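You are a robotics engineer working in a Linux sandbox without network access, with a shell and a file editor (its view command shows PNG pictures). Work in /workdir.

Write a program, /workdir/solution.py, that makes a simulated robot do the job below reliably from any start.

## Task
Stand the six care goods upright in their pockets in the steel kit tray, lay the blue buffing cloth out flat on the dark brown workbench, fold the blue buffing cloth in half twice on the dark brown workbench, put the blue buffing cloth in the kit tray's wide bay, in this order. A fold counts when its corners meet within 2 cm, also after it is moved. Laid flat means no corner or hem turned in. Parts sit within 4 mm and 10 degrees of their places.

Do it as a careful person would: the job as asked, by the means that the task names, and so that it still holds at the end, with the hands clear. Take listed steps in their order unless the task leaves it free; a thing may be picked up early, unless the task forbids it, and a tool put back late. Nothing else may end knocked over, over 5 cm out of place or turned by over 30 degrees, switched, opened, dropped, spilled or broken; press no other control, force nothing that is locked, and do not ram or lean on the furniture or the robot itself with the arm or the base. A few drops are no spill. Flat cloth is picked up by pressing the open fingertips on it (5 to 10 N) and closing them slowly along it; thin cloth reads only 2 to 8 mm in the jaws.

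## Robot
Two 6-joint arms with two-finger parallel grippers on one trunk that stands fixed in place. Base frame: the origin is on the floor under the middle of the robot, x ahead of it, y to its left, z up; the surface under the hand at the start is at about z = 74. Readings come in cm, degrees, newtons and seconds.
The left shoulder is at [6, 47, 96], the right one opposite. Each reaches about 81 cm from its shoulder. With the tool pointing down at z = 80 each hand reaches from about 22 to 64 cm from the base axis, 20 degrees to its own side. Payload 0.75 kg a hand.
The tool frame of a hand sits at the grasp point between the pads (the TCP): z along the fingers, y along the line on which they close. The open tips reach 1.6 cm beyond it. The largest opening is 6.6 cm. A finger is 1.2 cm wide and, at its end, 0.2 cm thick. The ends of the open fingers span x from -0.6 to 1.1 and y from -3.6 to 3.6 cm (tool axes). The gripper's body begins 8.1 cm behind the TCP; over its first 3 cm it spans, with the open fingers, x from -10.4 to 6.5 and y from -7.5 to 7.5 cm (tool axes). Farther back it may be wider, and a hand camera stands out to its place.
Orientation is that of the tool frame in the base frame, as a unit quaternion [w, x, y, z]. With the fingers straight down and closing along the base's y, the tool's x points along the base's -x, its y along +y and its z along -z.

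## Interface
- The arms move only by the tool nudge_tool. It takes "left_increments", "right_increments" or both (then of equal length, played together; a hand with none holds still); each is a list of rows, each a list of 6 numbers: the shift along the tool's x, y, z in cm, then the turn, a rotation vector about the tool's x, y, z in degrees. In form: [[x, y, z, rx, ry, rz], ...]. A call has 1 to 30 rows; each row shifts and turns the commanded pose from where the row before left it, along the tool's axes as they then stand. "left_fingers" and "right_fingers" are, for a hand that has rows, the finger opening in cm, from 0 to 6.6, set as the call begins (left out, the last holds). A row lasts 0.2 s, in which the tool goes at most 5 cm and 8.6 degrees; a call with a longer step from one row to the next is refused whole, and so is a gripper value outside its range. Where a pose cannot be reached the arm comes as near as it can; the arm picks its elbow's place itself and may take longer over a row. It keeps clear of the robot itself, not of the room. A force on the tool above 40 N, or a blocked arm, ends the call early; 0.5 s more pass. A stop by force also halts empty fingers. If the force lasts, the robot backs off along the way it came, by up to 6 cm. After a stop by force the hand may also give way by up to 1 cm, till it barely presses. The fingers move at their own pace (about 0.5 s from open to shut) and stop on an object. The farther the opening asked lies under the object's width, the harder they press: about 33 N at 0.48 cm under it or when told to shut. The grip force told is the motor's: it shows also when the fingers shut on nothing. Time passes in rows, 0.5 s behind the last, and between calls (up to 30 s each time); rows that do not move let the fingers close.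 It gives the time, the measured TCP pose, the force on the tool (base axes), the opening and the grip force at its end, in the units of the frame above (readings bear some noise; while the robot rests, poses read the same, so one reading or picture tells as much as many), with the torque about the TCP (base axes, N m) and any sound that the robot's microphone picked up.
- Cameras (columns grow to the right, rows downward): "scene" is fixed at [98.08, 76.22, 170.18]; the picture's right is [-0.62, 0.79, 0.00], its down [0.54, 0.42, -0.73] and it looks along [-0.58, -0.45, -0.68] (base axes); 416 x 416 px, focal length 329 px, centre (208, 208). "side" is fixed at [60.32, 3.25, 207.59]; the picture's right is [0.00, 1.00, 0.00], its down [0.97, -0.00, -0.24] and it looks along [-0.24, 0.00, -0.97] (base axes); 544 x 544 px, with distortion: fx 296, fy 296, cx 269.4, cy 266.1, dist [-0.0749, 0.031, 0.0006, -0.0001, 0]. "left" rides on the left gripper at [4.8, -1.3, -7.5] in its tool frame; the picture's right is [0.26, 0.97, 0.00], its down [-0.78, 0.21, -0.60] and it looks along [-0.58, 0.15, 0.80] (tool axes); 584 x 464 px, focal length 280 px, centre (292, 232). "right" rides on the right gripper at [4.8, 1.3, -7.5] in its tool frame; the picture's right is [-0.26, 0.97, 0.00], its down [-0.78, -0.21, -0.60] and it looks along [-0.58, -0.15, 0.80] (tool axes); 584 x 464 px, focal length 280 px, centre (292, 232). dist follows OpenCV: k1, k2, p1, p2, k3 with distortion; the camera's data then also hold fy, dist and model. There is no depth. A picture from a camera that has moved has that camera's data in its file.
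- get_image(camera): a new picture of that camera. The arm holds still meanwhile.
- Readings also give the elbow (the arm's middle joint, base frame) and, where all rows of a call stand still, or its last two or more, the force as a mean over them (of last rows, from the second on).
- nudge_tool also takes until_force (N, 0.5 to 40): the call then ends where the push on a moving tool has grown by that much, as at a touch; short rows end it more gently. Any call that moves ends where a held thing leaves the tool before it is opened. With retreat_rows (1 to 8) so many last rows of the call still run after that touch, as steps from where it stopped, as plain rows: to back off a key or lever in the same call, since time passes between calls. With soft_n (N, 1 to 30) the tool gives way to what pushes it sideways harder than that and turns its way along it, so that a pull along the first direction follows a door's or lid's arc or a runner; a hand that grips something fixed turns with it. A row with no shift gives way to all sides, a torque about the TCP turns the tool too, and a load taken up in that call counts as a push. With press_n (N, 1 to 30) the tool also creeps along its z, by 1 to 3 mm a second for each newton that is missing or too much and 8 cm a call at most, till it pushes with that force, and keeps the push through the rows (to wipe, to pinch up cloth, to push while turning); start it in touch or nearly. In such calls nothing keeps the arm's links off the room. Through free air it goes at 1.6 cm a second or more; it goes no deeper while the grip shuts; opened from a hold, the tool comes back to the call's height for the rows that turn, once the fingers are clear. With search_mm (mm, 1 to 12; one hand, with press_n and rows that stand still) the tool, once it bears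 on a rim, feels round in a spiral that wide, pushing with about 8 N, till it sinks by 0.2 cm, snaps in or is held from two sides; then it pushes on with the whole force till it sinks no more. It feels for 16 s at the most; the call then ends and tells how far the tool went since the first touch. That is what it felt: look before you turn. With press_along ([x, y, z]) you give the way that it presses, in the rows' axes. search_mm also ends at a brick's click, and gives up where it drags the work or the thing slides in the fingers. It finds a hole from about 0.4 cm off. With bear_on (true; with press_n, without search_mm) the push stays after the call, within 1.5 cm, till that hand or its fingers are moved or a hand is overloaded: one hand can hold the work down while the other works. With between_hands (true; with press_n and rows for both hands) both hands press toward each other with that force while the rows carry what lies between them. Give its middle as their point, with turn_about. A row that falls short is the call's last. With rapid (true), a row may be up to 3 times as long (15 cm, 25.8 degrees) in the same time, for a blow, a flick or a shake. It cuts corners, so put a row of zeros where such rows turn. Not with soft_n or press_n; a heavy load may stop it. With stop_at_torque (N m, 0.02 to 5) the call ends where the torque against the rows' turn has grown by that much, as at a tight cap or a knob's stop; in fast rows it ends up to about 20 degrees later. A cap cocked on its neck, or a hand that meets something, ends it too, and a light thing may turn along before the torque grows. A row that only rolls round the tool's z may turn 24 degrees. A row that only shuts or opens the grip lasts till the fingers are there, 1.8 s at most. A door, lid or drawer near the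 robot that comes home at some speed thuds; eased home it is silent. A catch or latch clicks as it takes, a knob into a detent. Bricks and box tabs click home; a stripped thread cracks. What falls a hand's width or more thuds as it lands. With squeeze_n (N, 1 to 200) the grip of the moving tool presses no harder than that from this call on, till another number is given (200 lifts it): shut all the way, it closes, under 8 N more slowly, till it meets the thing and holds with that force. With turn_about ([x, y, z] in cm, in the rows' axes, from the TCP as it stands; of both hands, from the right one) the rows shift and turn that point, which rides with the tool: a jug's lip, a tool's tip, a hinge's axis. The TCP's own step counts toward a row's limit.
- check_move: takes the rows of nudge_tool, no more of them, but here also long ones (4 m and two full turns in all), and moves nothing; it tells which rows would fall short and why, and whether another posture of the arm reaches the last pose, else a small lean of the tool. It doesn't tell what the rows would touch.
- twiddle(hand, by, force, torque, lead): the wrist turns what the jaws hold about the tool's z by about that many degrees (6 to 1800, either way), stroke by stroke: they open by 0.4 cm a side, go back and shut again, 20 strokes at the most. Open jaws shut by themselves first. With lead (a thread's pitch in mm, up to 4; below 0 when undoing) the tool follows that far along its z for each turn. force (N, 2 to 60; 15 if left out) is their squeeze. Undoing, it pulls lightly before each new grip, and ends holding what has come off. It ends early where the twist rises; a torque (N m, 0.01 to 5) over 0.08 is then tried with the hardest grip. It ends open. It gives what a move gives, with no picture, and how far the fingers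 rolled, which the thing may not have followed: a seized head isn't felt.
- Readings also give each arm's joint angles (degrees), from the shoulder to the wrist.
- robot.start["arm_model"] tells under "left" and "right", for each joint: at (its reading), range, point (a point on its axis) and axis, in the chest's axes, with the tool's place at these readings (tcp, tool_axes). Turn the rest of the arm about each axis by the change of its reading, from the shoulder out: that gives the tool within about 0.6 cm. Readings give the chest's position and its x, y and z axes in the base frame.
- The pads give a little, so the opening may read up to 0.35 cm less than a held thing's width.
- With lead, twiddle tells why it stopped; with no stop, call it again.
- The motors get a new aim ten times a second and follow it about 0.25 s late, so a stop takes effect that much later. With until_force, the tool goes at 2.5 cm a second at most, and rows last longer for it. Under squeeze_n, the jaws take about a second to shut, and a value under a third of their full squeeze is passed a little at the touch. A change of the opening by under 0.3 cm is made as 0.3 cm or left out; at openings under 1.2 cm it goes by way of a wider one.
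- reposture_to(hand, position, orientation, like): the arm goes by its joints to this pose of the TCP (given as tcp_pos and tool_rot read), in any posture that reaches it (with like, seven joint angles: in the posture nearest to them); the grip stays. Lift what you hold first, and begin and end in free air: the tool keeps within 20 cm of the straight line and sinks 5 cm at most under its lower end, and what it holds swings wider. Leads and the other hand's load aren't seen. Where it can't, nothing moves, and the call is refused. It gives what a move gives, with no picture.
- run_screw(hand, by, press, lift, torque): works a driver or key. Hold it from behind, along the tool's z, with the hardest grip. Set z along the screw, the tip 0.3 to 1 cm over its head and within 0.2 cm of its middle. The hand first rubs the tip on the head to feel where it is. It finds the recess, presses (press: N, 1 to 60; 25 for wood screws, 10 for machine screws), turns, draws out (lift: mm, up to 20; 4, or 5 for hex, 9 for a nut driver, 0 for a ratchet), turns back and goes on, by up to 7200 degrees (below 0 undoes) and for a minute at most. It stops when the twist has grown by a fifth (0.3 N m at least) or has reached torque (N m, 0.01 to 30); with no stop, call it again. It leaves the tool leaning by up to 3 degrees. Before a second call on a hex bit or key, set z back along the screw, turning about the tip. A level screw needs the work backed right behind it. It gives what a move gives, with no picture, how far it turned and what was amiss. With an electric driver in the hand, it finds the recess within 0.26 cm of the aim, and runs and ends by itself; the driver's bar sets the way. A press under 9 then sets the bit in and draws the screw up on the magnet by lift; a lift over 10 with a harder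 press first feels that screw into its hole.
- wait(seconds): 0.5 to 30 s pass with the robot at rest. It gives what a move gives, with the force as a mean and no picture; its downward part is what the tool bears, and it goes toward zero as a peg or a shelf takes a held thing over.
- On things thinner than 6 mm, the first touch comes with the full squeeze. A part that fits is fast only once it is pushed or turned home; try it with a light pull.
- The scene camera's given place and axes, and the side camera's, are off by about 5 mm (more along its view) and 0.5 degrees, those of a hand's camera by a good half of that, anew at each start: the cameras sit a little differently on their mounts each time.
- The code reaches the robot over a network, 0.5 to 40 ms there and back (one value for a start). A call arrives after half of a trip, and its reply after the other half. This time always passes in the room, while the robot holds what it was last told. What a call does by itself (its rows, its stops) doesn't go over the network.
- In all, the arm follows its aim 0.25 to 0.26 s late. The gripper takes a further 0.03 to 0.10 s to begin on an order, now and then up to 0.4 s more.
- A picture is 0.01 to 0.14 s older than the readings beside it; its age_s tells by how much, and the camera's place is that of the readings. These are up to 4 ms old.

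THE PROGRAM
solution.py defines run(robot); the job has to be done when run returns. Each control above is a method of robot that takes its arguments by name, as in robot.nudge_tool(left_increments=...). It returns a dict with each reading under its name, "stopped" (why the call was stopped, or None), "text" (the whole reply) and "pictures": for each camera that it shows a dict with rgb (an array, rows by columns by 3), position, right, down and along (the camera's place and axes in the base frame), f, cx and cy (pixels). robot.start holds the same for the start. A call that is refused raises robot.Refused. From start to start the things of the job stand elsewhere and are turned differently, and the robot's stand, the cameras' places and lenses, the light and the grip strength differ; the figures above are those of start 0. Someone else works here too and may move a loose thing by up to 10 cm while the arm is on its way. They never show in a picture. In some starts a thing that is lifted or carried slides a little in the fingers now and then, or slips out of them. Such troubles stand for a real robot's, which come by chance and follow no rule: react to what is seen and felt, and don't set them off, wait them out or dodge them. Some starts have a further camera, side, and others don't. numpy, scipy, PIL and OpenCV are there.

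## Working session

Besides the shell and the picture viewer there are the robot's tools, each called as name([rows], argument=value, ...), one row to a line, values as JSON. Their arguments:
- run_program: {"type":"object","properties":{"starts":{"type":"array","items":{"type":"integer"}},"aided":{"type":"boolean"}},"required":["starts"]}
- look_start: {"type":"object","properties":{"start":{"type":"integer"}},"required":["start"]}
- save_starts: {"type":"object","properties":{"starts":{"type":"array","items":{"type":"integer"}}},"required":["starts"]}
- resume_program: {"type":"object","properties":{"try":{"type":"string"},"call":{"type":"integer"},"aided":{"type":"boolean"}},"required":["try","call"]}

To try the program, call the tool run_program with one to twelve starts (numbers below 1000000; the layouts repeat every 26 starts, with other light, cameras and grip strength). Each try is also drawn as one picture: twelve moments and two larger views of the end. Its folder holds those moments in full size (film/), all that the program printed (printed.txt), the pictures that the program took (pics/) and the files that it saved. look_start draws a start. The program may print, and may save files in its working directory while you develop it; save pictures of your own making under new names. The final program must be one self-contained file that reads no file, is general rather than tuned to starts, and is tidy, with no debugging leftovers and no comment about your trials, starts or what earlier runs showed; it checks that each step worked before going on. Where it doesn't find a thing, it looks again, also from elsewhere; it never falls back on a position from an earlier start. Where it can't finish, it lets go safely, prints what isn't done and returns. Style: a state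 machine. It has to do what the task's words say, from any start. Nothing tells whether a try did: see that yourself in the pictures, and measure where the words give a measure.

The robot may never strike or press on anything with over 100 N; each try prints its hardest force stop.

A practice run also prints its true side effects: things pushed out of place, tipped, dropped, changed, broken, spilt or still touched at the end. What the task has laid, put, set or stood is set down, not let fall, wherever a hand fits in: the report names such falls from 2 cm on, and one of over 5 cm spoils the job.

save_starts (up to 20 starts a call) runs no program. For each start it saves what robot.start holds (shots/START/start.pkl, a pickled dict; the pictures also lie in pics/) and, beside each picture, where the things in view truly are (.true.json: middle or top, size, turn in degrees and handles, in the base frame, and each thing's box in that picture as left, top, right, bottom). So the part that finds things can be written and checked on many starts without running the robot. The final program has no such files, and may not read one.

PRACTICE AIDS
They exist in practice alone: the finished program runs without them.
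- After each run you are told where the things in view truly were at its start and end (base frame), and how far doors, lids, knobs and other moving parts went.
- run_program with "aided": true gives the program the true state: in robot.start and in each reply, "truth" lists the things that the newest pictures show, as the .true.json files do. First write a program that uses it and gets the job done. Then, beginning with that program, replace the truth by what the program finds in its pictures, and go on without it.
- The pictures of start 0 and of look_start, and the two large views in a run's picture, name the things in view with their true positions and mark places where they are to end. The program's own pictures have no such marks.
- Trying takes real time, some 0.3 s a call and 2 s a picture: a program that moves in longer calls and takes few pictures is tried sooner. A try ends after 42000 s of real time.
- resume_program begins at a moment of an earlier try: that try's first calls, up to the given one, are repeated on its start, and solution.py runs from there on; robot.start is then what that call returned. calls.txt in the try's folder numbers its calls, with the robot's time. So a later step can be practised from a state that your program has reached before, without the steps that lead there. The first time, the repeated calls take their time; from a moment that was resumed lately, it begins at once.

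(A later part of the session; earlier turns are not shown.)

View /workdir/v/c.jpg

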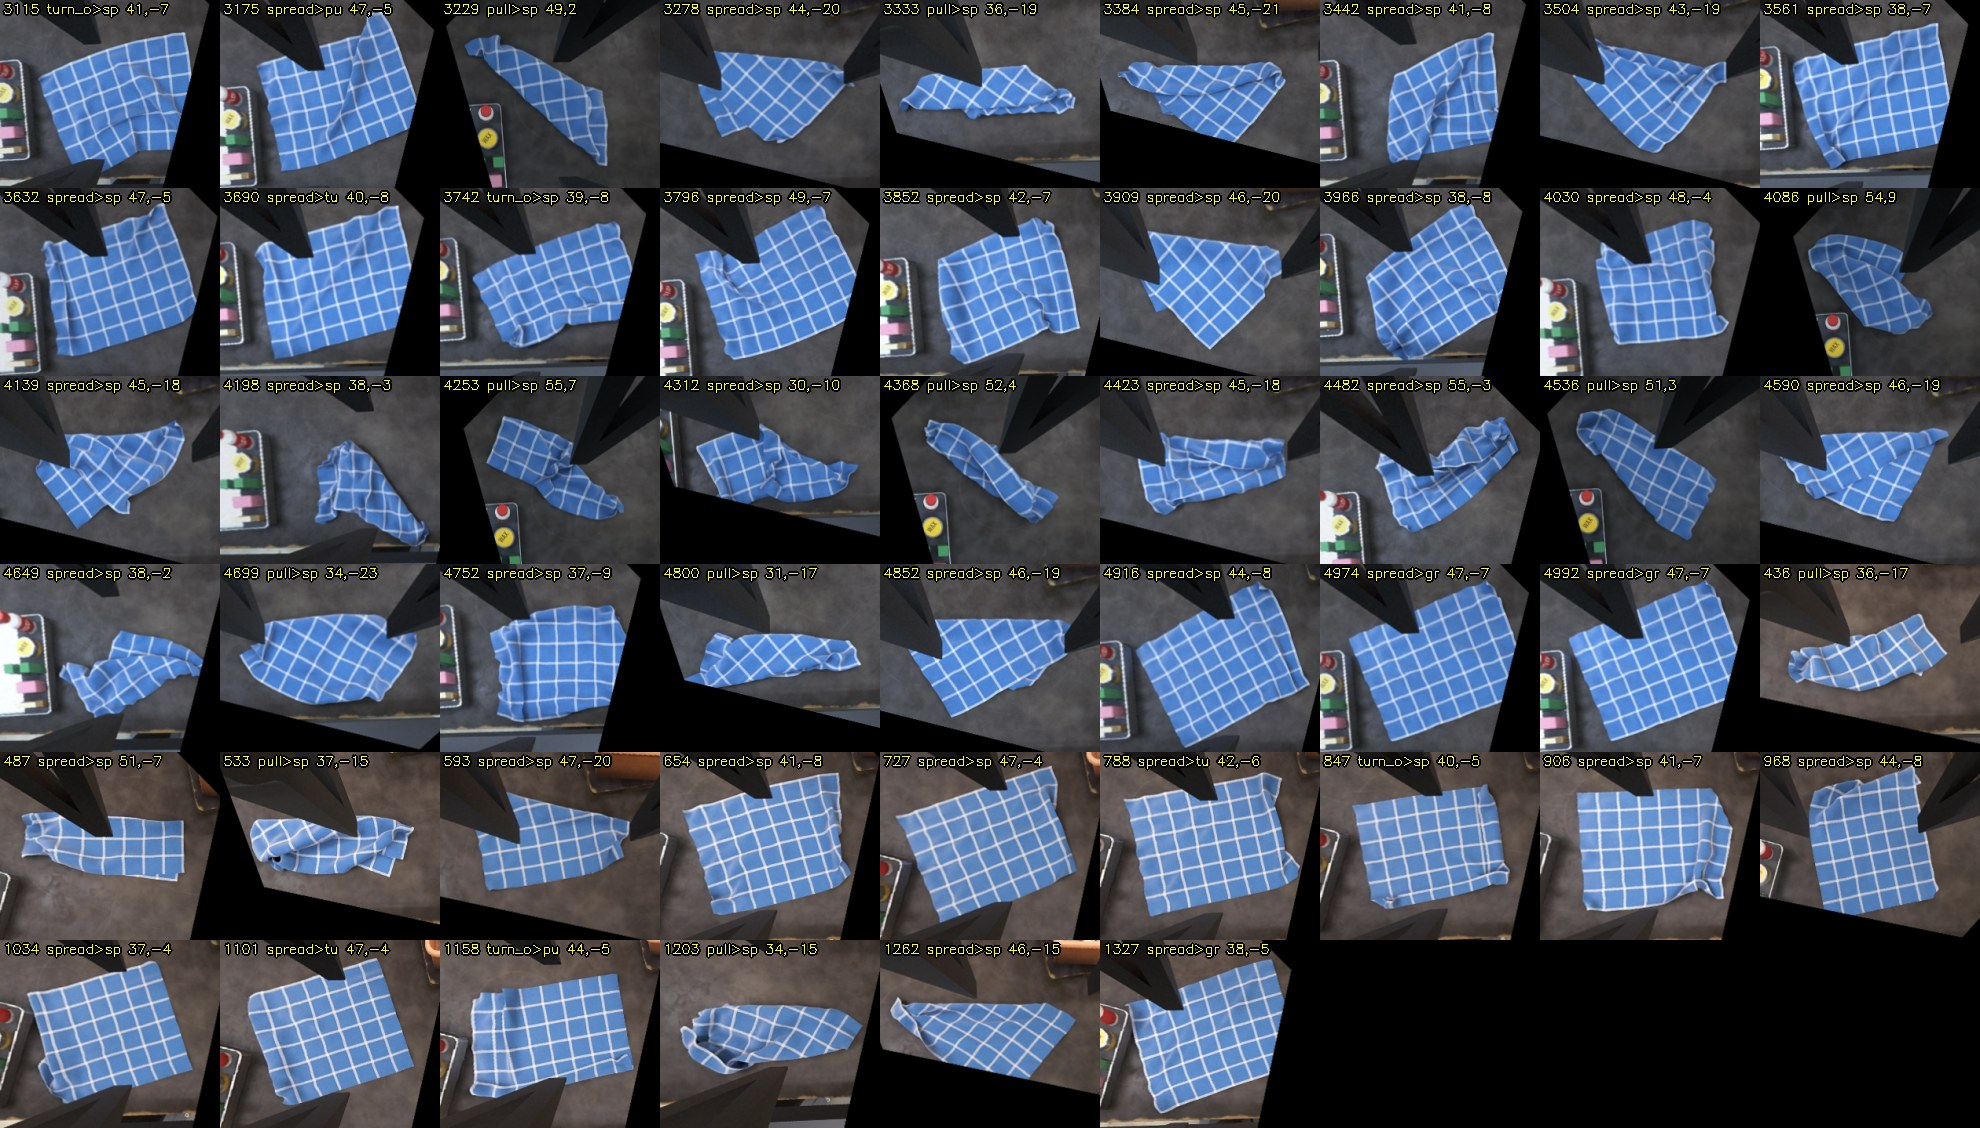

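View /workdir/v/a.jpg

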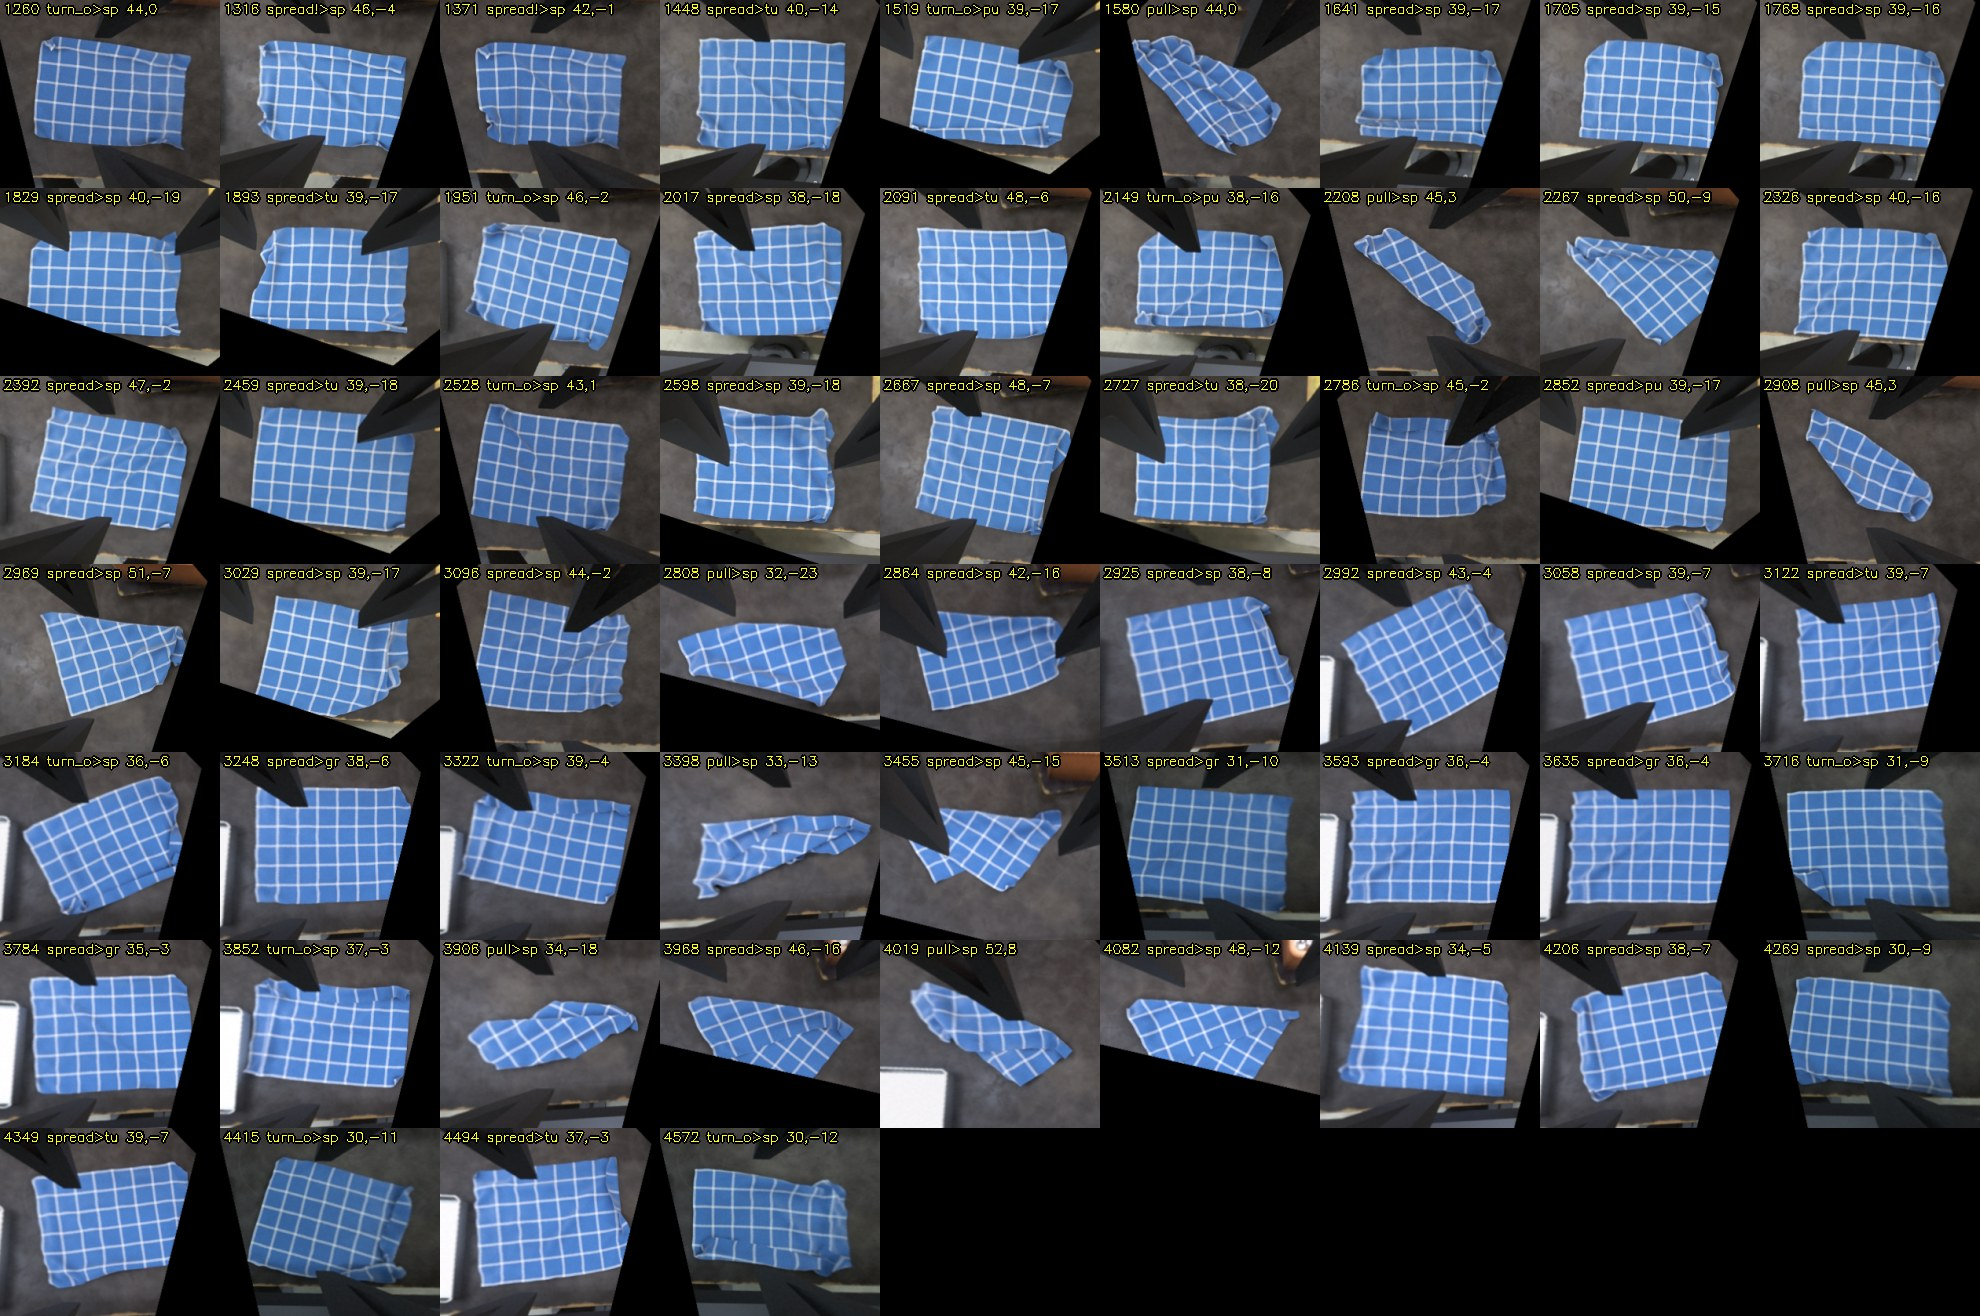

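```bash
cd /workdir && ls && wc -l src/*.py && cat opts.txt && cat variants.txt
```

```text
allsim.sh
an.py
av.py
ba.py
bak
bay.py
be.py
be2.py
bv.py
cand.py
chart.py
chk.py
cl.sh
curl.py
cv.py
cz.py
cz2.py
cz3.py
dg.py
dog.py
dry.py
ed.py
exp
f1.py
f1s.py
f2s.py
fall.py
fit1.py
fit2.py
fit3.py
fit4.py
fl.py
flats.py
fun.py
fy.py
gcv.py
gv.py
hv.py
lay.py
lg.sh
look.sh
mk.sh
mkstate.py
mkv.py
mont.py
mouth.py
multi.sh
mv.py
o.sh
off.py
ofl.py
opts.txt
out.txt
pdiag.py
pics
plan_test.py
pm.py
pv.py
runs
sc.py
sc2.py
sh.py
shots
show.sh
sidecrop.py
sim.py
sm.sh
solution.py
src
ss.py
st.py
start0
strip.py
sv.py
t.py
t1.py
t2.py
t3.py
t4.py
t5.py
t6.py
t_17.py
t_c.py
t_g.py
t_h.py
t_p.py
t_w.py
tc.py
tl.py
tsheet.py
tv.py
two.py
v
variants.txt
wv.py
z.py
zm.py
zv.py
   201 src/a_base.py
   188 src/b_cam.py
   374 src/c_arm.py
   297 src/d_tray.py
    36 src/dev.py
    86 src/dev2.py
   150 src/dev3.py
   239 src/e_goods.py
   388 src/f_plan.py
   276 src/g_sheet.py
   515 src/h_hold.py
   347 src/i_lay.py
   482 src/j_job.py
   435 src/k_cloth.py
  4014 total
goods=0,gate=0,again=0,real=1,once=1
state='lab',parts=[((2.6,2.8),(6.2,2.4),6),((1.6,1.6),(5.6,1.4),6)]
state='lab',parts=[((2.4,2.9),(5.4,4.6),6),((1.6,1.6),(4.4,4.4),6)]
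```

```bash
cd /workdir && cat src/k_cloth.py
```

```text
CLOTH_STEPS = ["lay the cloth out flat", "fold it in half", "fold it in half again", "put it in the wide bay"]
LAYINGS, PATIENCE = 200, 15000.0
MEETING = 2.0


class ClothJob(Machine):
    """Goes through the cloth's steps, looking at it after each. `done` counts those that hold; a spoilt one sets it back."""

    def __init__(self, job):
        super().__init__(job.body)
        self.job, self.world, self.began = job, job.world, time.monotonic()
        self.hands = Hands(job.body, job.calibration)
        self.lookouts, self.sheet, self.done, self.holds, self.last_held = [], None, 0, [None], None
        self.expected = CLOTH_POINTS[::8, ::8][self.world.to_cloth[::8, ::8] < 2]
        self.open_side = self.open_end = np.zeros(3)
        self.white = self.covered = None

    def tries(self, step):
        """Count a try at a step. Returns how many there have been since the cloth was last laid out."""
        self.attempts[step, self.attempts["laying"]] += 1
        return self.attempts[step, self.attempts["laying"]]

    def effort(self):
        """What share is spent of the layings, or of the seconds, that the cloth may take."""
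        return min(max(self.attempts["laying"] / LAYINGS, (time.monotonic() - self.began) / PATIENCE), 1)

    def may_lay(self):
        return self.effort() < 1 and self.attempt("laying", LAYINGS)

    # looking

    def find_lookouts(self):
        """Joints at which either hand looks down on the bench from high above, each with the view that it would have."""
        for arm in self.arms:
            for x, y, yaw, lean in itertools.product(range(26, 60, 8), range(-25, 66, 10), (0, -90), (0, 18)):
                q = arm.joints_for(Pose((x, y * arm.sign, 106), pointing_down(yaw * arm.sign, lean)), np.zeros(6))
                if q is not None:
                    self.lookouts.append((arm, q, self.hands.outlook(arm, q)))

    def survey(self, wanted):
        """Look from above until the wanted points and the cloth's whole outline are charted. Returns the views."""
        sheet, views = Sheet(self.world), []
        for _ in range(12):
            groups = [wanted] if sheet.outline is None else [wanted, sheet.outline[::8], sheet.unseen()[::4]]
            points = np.vstack(groups)
            lacking = lambda shown: over(1, shown / 0.013)
            before = lacking(on_chart(sheet.sharpness, points))
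            gains = [over(before, lacking(sharpness(view, points))).sum() * (1 - norm(arm.tool.p - view.pose.p) / 200)
                     for arm, _, view in self.lookouts]
            if max(gains) < (0.5 if len(sheet.unseen()) else 2 + 0.02 * len(wanted)):
                break
            arm, q, _ = self.lookouts[int(np.argmax(gains))]
            self.body.park(self.body.other(arm))
            self.body.rise(arm)
            self.body.travel(arm, q, fingers=OPEN)
            views.append(self.body.look(arm))
            sheet.add(views[-1])
        self.sheet = sheet
        return views

    def chart_bench(self):
        """Find the cloth, and where the bench has room for it."""
        if not self.lookouts:
            self.find_lookouts()
        self.job.locate_tray()
        wanted = box_points(np.arange(20, 74, 2.5), np.arange(-58, max(self.world.tray.p[1], 20) + 15 * self.attempts["search"], 2.5), (BENCH,))
        views = self.survey(wanted)
        if self.sheet.outline is None:
            if not self.attempt("search", 3):
                return None
            return self.chart_bench
        self.world.chart_rim(views)
        self.world.chart_room(views, self.sheet.mask > 0)
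        return self.decide

    def inspect(self):
        self.survey(self.expected)
        return self.chart_bench if self.sheet.outline is None else self.decide

    def close_up(self, view, height):
        """The cloth as a single view shows it."""
        sheet = Sheet(self.world, [view], height, self.sheet.on_steel)
        if sheet.outline is None:
            raise Trouble("the cloth does not lie where it was seen")
        return sheet

    def lies_as(self, size, limits, corner=None):
        """Whether the cloth fills a rectangle of that size, within limits on how it strays."""
        strays = self.sheet.strays(size, corner or self.sheet.corner)
        P('  shape', self.sheet.rectangle()[1], np.round(strays, 2))
        return (strays < limits).all()

    def decide(self):
        """Go on from the last step whose result the bench shows."""
        self.expected = CLOTH_POINTS[::8, ::8][self.sheet.depth[::8, ::8] > -1]
        CLOTH('decide')
        SHOW(self)
        if self.done == 2 and self.lies_as(vec(WIDTH / 2, LENGTH), (1.5, 1.5, 2.8)) and self.creased_evenly():
            return self.fold_again
        if self.done == 3 and self.lies_as(vec(WIDTH / 2, LENGTH / 2), (1.8, 2.0, 2.5)):
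            return self.stow
        self.done = 0
        if self.lies_as(vec(WIDTH, LENGTH), (1.4, 2.8, 1.3), self.sheet.hems_meet):
            return self.groom
        return self.pull if self.open_end.any() else self.lay_again()

    def creased_evenly(self):
        """Whether the strip's crease lies on the cloth's middle line at both ends, so that its layers are equally wide."""
        frame = self.sheet.rectangle()[0]
        far = np.sign(frame.R[:, 0] @ self.open_side)
        return all([self.sheet.creased_on_line(self.sheet.corner(-far, left)[0], far * frame.R[:, 0], -left * frame.R[:, 1]) for left in (-1, 1)])

    def expect(self, lay, depth, length):
        self.expected = lay.frame.apply(box_points(*[np.arange(-size / 2, size / 2, 2.0) for size in (depth, length)], (0,)))

    def make_room(self, state):
        """The hands cannot go on where the cloth lies: begin again with `state`, and shun that place."""
        P('TROUBLE cramped', self.sheet.rectangle()[0].p)
        self.world.cramped.append(self.sheet.rectangle()[0].p)
        self.done = 0
        return state

    # laying it flat

    def take(self, carry, marks, guide=None):
        """Pinch the cloth with each hand in turn, after it has sighted it round a mark. Returns the carry as it is held."""
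        hands, pinches = self.hands, {}
        order = sorted(zip(carry.pinches, marks), key=lambda pair: norm(pair[0].arm.tool.p - pair[0].point))
        self.body.park(self.body.other(order[0][0].arm))
        for pinch, mark in order:
            inward = (carry.middle if carry.behind is None else carry.behind) - pinch.point
            shift = hands.sight_line(self.sheet, pinch, mark, guide) if guide else hands.sight(self.sheet, pinch, mark)
            pinches[pinch.arm] = hands.pinch(pinch.shifted(shift), inward, guide)
        return Carry([pinches[arm] for arm in carry.arms], carry.behind)

    def spread(self):
        """Take the cloth by a long hem if one shows, else by its far ends, and lay it out.

        The same hold would leave the same flaws, so it changes from round to round."""
        if not self.may_lay():
            return None
        world, sheet = self.world, self.sheet
        share, last = sheet.area / (LENGTH * WIDTH), self.holds[-1]
        doubtful = 6.5 if share > 0.62 else {"ends": 6.5, "hem": 3}.get(last, 5) if share > 0.36 else 0
        doubtful *= self.holds[-5:] != ["hem"] * 5
        hems = [entry for entry in long_hems(sheet, None if last in ("corner", "ends") else self.last_held)
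                if entry[0] < doubtful + 4 * (share > 0.85)][:3]
        P('SPREAD area %.2f' % share, [(round(d, 1), a[:2].round(), b[:2].round()) for d, a, b in hems[:3]])
        drawn_out = last == "corner" or last != "ends" and norm(np.subtract(*far_ends(sheet))) > 42
        if not hems and not drawn_out:
            return self.pull
        plans = (plan_spreading(world, self.arms, sheet, ends, True, turned) for turned in (False, True) for _, *ends in hems)
        plan = next(filter(None, plans), None)
        hold = "ends" if plan is None else "over" if plan.turned else "again" if share > 0.8 else "hem"
        if hems and plan is None:
            self.make_room(None)
        plan = plan or plan_spreading(world, self.arms, sheet, far_ends(sheet), False)
        return self.make_room(self.pull) if plan is None else self.lay_out(plan, hold)

    def turn_over(self):
        """Lay the cloth with its other face up. What curls downward tucks under at each landing; turned up, it opens."""
        if not self.may_lay():
            return None
        plans = (plan_spreading(self.world, self.arms, self.sheet, ends, True, True) for doubt, *ends in long_hems(self.sheet, None)[:3] if doubt < 9)
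        plan = next(filter(None, plans), None)
        return self.spread if plan is None else self.lay_out(plan, "over")

    def lay_out(self, plan, hold):
        """Take the cloth in both hands, stretch it and lay it down trailing."""
        hands, lay = self.hands, plan.lay
        P(' plan', plan.ends[0][:2], plan.ends[1][:2], [(p.point[:2], round(p.yaw), p.lean) for p in plan.carry.pinches], 'lay', lay.frame.p[:2], round(heading(lay.frame.R[:, 0])), lay.way, 'hang', lay.hang, 'cost %.1f' % lay.cost, hold)
        carry = self.take(plan.carry, plan.ends)
        self.open_side = np.zeros(3)
        self.expect(lay, lay.hang + 2, plan.most + 3)
        hands.carry(carry, lay.lifting(carry, plan.least))
        span = hands.stretch(carry, 1.2 if plan.most - plan.least < 10 else 2.2, plan.most)
        self.holds.append(hold)
        self.last_held = lay.frame.apply((lay.end, 0, 0))
        *lowering, landing = lay.lowering(carry, span)
        if hold == "over":
            hands.carry(carry, lowering + [landing + vec(0, 0, 0.8, 0, 0)], 2.0)
        else:
            hands.carry(carry, lowering, 2.0)
            hands.iron(lay.ironing(carry, span))
        hands.let_go(carry, 4.5)
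        return self.inspect

    def pull(self):
        """Take the cloth by a corner, to draw it out."""
        if not self.may_lay():
            return None
        sheet = self.sheet
        middle = sheet.outline.mean(0)
        places = sorted(sheet.true_corners(), key=lambda place: (middle - place) @ (self.open_side + self.open_end))
        self.open_side = self.open_end = np.zeros(3)
        found = Drawing(self.world, self.arms).hold_for(sheet, places + far_ends(sheet) + [middle])
        if found is None:
            raise Trouble("neither hand reaches the cloth")
        place, carry = found
        P('PULL', place[:2], carry.arms[0].side, round(carry.pinches[0].yaw))
        return self.draw_out(self.take(carry, [place]))

    def draw_out(self, carry):
        """Lay the cloth that hangs from one hand out long on the open bench."""
        hands, lay = self.hands, Drawing(self.world, self.arms).lay_for(carry)
        if lay is None:
            raise Trouble("there is no room to draw the cloth out")
        self.expect(lay, 48, 24)
        hands.carry(carry, high_lifting(carry, lay))
        self.holds.append("corner")
        hands.carry(carry, lay.lowering(carry, 0)[:-1], 2.0)
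        hands.iron(lay.ironing(carry, 0))
        hands.let_go(carry, 4.5)
        return self.inspect

    def groom(self):
        """Look closely at each corner, to see that none is turned in. Those with one white hem curl most readily, and get a pat."""
        sheet, hands = self.sheet, self.hands
        frame = sheet.rectangle()[0]
        for arm, far in itertools.product(sorted(self.arms, key=lambda arm: norm(arm.tool.p - frame.p)), (1, -1)):
            corner, ways = sheet.hems_meet(far, arm.sign)[0], -(frame.R[:, :2] * (far, arm.sign)).T
            view, shift = hands.glance(sheet, arm, corner, ways[0], -ways[1])
            corner, missing = self.close_up(view, 0.15).turned_in(corner + shift, ways)
            P('  corner', arm.side, far, 'missing %.2f' % missing); LOG[-1].update(tag='set', at=corner + 3 * unit(ways.sum(0)), note='%.1f' % missing)
            if missing < 2.4 and (missing > 0.9 or sheet.white_hems(far, arm.sign).sum() == 1):
                hands.pat(self.world, arm, corner, unit(ways.sum(0)), 2.9)
                if missing > 0.9:
                    missing = self.close_up(hands.look_from(arm, view.q), 0.15).turned_in(corner, ways)[1]
                    P('  corner', arm.side, far, 'patted %.2f' % missing); LOG[-1].update(tag='set', at=corner + 3 * unit(ways.sum(0)), note='%.1f' % missing)
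            if missing > 1.2:
                return self.lay_again()
        CLOTH('groomed')
        self.done, self.holds = 1, [None]
        return self.fold_once

    def lay_again(self):
        """A flaw that outlasts layings is tucked under, and opens only with the cloth turned over; failing that, begin afresh."""
        share = self.sheet.area / (LENGTH * WIDTH)
        in_a_row = lambda *kinds: len(list(itertools.takewhile(kinds.__contains__, reversed(self.holds))))
        if in_a_row("hem", "again", "over") >= 9:
            return self.pull
        return self.turn_over if share > 0.8 and in_a_row("again") >= (1 if share > 0.93 else 3) else self.spread

    # folding it and putting it away

    def fold_once(self):
        """Lift the cloth by the middles of its short hems, so that its halves hang together, and lay it down as a strip.

        The half that ends beneath also makes the crease's loop, so it gets a little more of the width."""
        plan = self.tries("first fold") <= 3 and plan_first_fold(self.world, self.arms, self.sheet)
        if not plan:
            return self.make_room(self.spread)
        middles, carry, lay = plan
        P('FOLD1', [(p.point[:2], round(p.yaw), p.lean) for p in carry.pinches], 'lay', lay.frame.p[:2], round(heading(lay.frame.R[:, 0])), lay.way, 'cost %.1f' % lay.cost)
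        carry = self.take(carry, middles, functools.partial(self.sheet.to_middle, -0.22 * lay.way))
        self.expect(lay, WIDTH / 2 + 3, LENGTH + 3)
        self.hands.carry(carry, lay.lifting(carry, carry.station[4]))
        span = self.hands.stretch(carry, 1.2, carry.station[4] + 2.5)
        self.hands.carry(carry, lay.lowering(carry, span), 2.0)
        self.hands.let_go(carry, 3.0)
        self.done, self.white = 2, self.sheet.white_hems(-lay.way, 1)
        self.last_held = lay.frame.apply((lay.end, 0, 0))
        self.open_side = -lay.way * lay.frame.R[:, 0]
        return self.inspect

    def fold_again(self):
        """Take the strip's right end by its faces and turn it over onto the left end, looking at the corners there before and after."""
        sheet, hands, arm = self.sheet, self.hands, self.right
        frame = sheet.rectangle()[0]
        far = np.sign(frame.R[:, 0] @ self.open_side)
        side, corners = far * frame.R[:, 0], [sheet.corner(far, left)[0] for left in (-1, 1)]
        grip = self.tries("second fold") <= 3 and plan_second_fold(self.world, arm, corners, side)
        if not grip:
            return self.make_room(self.spread)
        ends = []
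        for corner, left in zip(corners[::-1], (1, -1)):
            ways = np.array([-left * grip.inward, -side])
            view, shift = hands.glance(sheet, arm, corner, ways[0], side)
            layers = self.neaten(arm, view, corner + shift, ways, self.white ^ (left < 0, False), 0.35, smooth=False)
            if layers.apart() > MEETING - 0.2:
                self.done = 0
                return self.spread
            ends.append((layers, corner + shift, ways, view.q))
        (lower, corner, ways, joints), (turned, *_) = ends
        grip = hands.take_by_faces(sheet, grip, 0.175)
        self.done, self.open_end, self.white = 0, grip.inward, ~self.white
        self.turn_end_over(grip, corner)
        self.expected = self.expected[(self.expected - frame.p) @ grip.inward > -2]
        upper = self.neaten(arm, hands.look_from(arm, joints), lower.outer, ways, self.white, 0.6)
        self.covered = np.maximum(over(ways @ (lower.top - upper.top), (0.3, 0.0)), over(turned.gaps, (1.0, 0.3)))
        P('FOLD2 covered', self.covered, 'gaps', upper.gaps)
        if self.corners_meet(upper, MEETING):
            self.done = 3
        return self.inspect

    def turn_end_over(self, grip, corner):
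        """Lay the strip's held end on the corner at its other end. That slides a little meanwhile, so look for it before landing."""
        arm, along = grip.arm, unit(corner - grip.corner)
        self.body.move(arm, folding_over(grip, corner)[0][:-2], 2.0, free=False)
        tip = arm.tool.apply(FINGERTIP)
        ahead = hem_ahead(self.body.look(arm), tip, along)
        LOG[-1].update(tag='fly short', target=(corner, -along, grip.side)); P('  rest', ahead and ahead + (tip - corner) @ along); CLOTH('short', grip, False)
        if ahead:
            corner = corner + (ahead + (tip - corner) @ along) * along
        laying, leaving = folding_over(grip, corner)
        self.hands.lay_down(arm, laying[-2:], leaving)

    def neaten(self, arm, view, corner, ways, white, height, smooth=True):
        """Pat down the open corner that a view shows lying so high, after smoothing the hem where it was held. Returns its layers then."""
        layers = self.close_up(view, height).layers(corner, ways, white)
        LOG[-1].update(tag='after' if smooth else 'before', white=white, ways=ways, at=corner, height=height); LAYERS('laid' if smooth else 'before', layers, ways)
        if norm(layers.gaps) > 3.5:
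            return layers
        pinches = (Pinch(self.world, arm, layers.top + (1.5, 5.5) @ ways, heading(ways[0]) + facing) for facing in (0, 180))
        pinch = smooth and next((pinch for pinch in pinches if pinch.joints is not None), None)
        if pinch:
            self.hands.smooth(pinch, 3.8)
        self.hands.pat(self.world, arm, layers.top + (height - 0.2) * UP, unit(ways.sum(0)), 4.5 if layers.flap else 2.9)
        layers = self.close_up(self.hands.look_from(arm, view.q), height).layers(corner, ways, white)
        LOG[-1].update(tag='after' if smooth else 'before', white=white, ways=ways, at=corner, height=height); LAYERS('patted' if smooth else 'before', layers, ways)
        return layers

    def corners_meet(self, layers, limit):
        print("The four corners lie within %.1f cm." % layers.apart(self.covered))
        return layers.apart(self.covered) < limit

    def open_corner(self):
        """The folded cloth's open corner, the direction from its open end inward, and that toward its open side."""
        frame = self.sheet.rectangle()[0]
        far, left = np.sign(frame.R[:, 0] @ self.open_side), np.sign(frame.R[:, 1] @ self.open_end)
        return self.sheet.corner(far, left)[0], -left * frame.R[:, 1], far * frame.R[:, 0]

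    def stow(self):
        """Take the folded cloth by its faces near its open corner and lay it in the bay. The grip changes from try to try."""
        body, hands, arm = self.body, self.hands, self.left
        tries = self.tries("stow")
        if tries > 6:
            return self.make_room(self.pull)
        self.job.locate_tray()
        (corner, inward, side), (inset, deeper) = self.open_corner(), ((5.1, 0.3), (5.5, 0.0), (5.9, 0.6))[tries % 3]
        found = tries != 4 and plan_stowing_cloth(self.world, self.arms, corner + deeper * inward, inward, side, inset)
        if not found:
            return self.drag
        grip, plan = found
        P('STOW', grip.corner[:2], grip.facing, grip.askew, grip.stroker.side, grip.stroke.lean, 'chi', np.cross(grip.side, grip.inward)[2])
        grip = hands.take_by_faces(self.sheet, grip, 0.355)
        self.done = 0
        body.move(arm, plan.carrying, 2.5, free=False)
        body.wait(1.0)
        P('  opening', arm.opening)
        if arm.opening < 0.325:
            raise Trouble("a layer has left the fingers")
        hands.lay_down(arm, plan.laying, plan.leaving)
        self.open_side, self.open_end = (about_z(plan.spin) @ way for way in (self.open_side, self.open_end))
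        return self.check_bay

    def drag(self):
        """Slide the folded cloth over the bench to where the hands have room to take it."""
        pinches = plan_dragging(self.world, self.arms, *self.open_corner())
        if pinches is None:
            return self.make_room(self.pull)
        first, last = pinches[0], pinches[-1]
        P('DRAG', first.arm.side, first.point[:2], last.point[:2], round(last.yaw - first.yaw))
        self.body.park(self.body.other(first.arm))
        self.hands.set_down_on(first, OPEN)
        self.hands.stroke(pinches, 4)
        spin = about_z(last.yaw - first.yaw)
        self.open_side, self.open_end = spin @ self.open_side, spin @ self.open_end
        self.expected = last.point + (self.expected - first.point) @ spin.T
        return self.inspect

    def check_bay(self):
        """The job is done if the cloth lies within the bay with its corners together."""
        self.job.locate_tray()
        tray = self.world.tray
        points = tray.apply(box_points(BAY + np.linspace(-10, 10, 7), np.linspace(-12, 12, 7), (FLOOR,)))
        self.expected = points
        self.sheet = Sheet(self.world, [self.hands.look_from(self.left, self.hands.overlook(self.left, points, 87))], 1.2, True)
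        LOG[-1]['tag'] = 'bay'
        CLOTH('FINAL')
        if self.sheet.outline is None:
            return self.inspect
        beyond = np.abs(tray.local(self.sheet.outline)[:, :2] - (BAY, 0)) - (BAY - STRIP_EDGE, TRAY_HALF[1])
        P('BAY beyond', beyond.max(0))
        if beyond.max() < 0.8 and self.lies_as(vec(WIDTH / 2, LENGTH / 2), (2.0, 2.0, 2.5)):
            corner, inward, side = self.open_corner()
            view = self.hands.look_from(self.left, self.hands.over_corner(self.left, corner + UP, inward, side, 86))
            layers = self.neaten(self.left, view, corner, np.array([inward, -side]), self.white, 1.0)
            if self.corners_meet(layers, MEETING - 0.25 * (1 - self.effort())) and not OPT.get('again'):
                self.done = 4
                return None
        return self.inspect

    # when a step fails

    def recover(self, state):
        if self.attempt("trouble", 150) and self.effort() < 1:
            return self.back_off
        return None if state == self.hands.put_back else self.hands.put_back

    def back_off(self):
        """Lay down what the hands still hold, and look again."""
        body, hands = self.body, self.hands
        holders = [arm for arm in self.arms if hands.holding(arm)]
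        pinch = hands.pinches.pop(holders[0], None) if len(holders) == 1 else None
        if pinch and pinch.arm.tool.p[2] > BENCH + 12:
            free = body.other(pinch.arm)
            with contextlib.suppress(Slip):
                body.set_fingers([free], OPEN)
            body.park(free)
            carry = Carry([pinch], pinch.point - vec(0, 20 * pinch.arm.sign, 0))
            carry.station[2] = BENCH + 38
            return self.draw_out(carry)
        hands.put_back()
        return self.inspect

    def undone(self):
        return CLOTH_STEPS[self.done:]


def run(robot):
    goods = Job(robot)
    goods.run(goods.wake)
    cloth_undone = CLOTH_STEPS
    if goods.calibrated(goods.right) and all(thing.pocket is not None for thing in goods.world.things):
        goods.run(goods.make_way)
        cloth = ClothJob(goods)
        cloth.run(cloth.chart_bench)
        cloth_undone = cloth.undone()
        goods.run(goods.tidy_up)
    goods.run(goods.withdraw)
    undone = goods.undone() + cloth_undone
    print("Not done: %s." % "; ".join(undone) if undone else "The job is done.")
```

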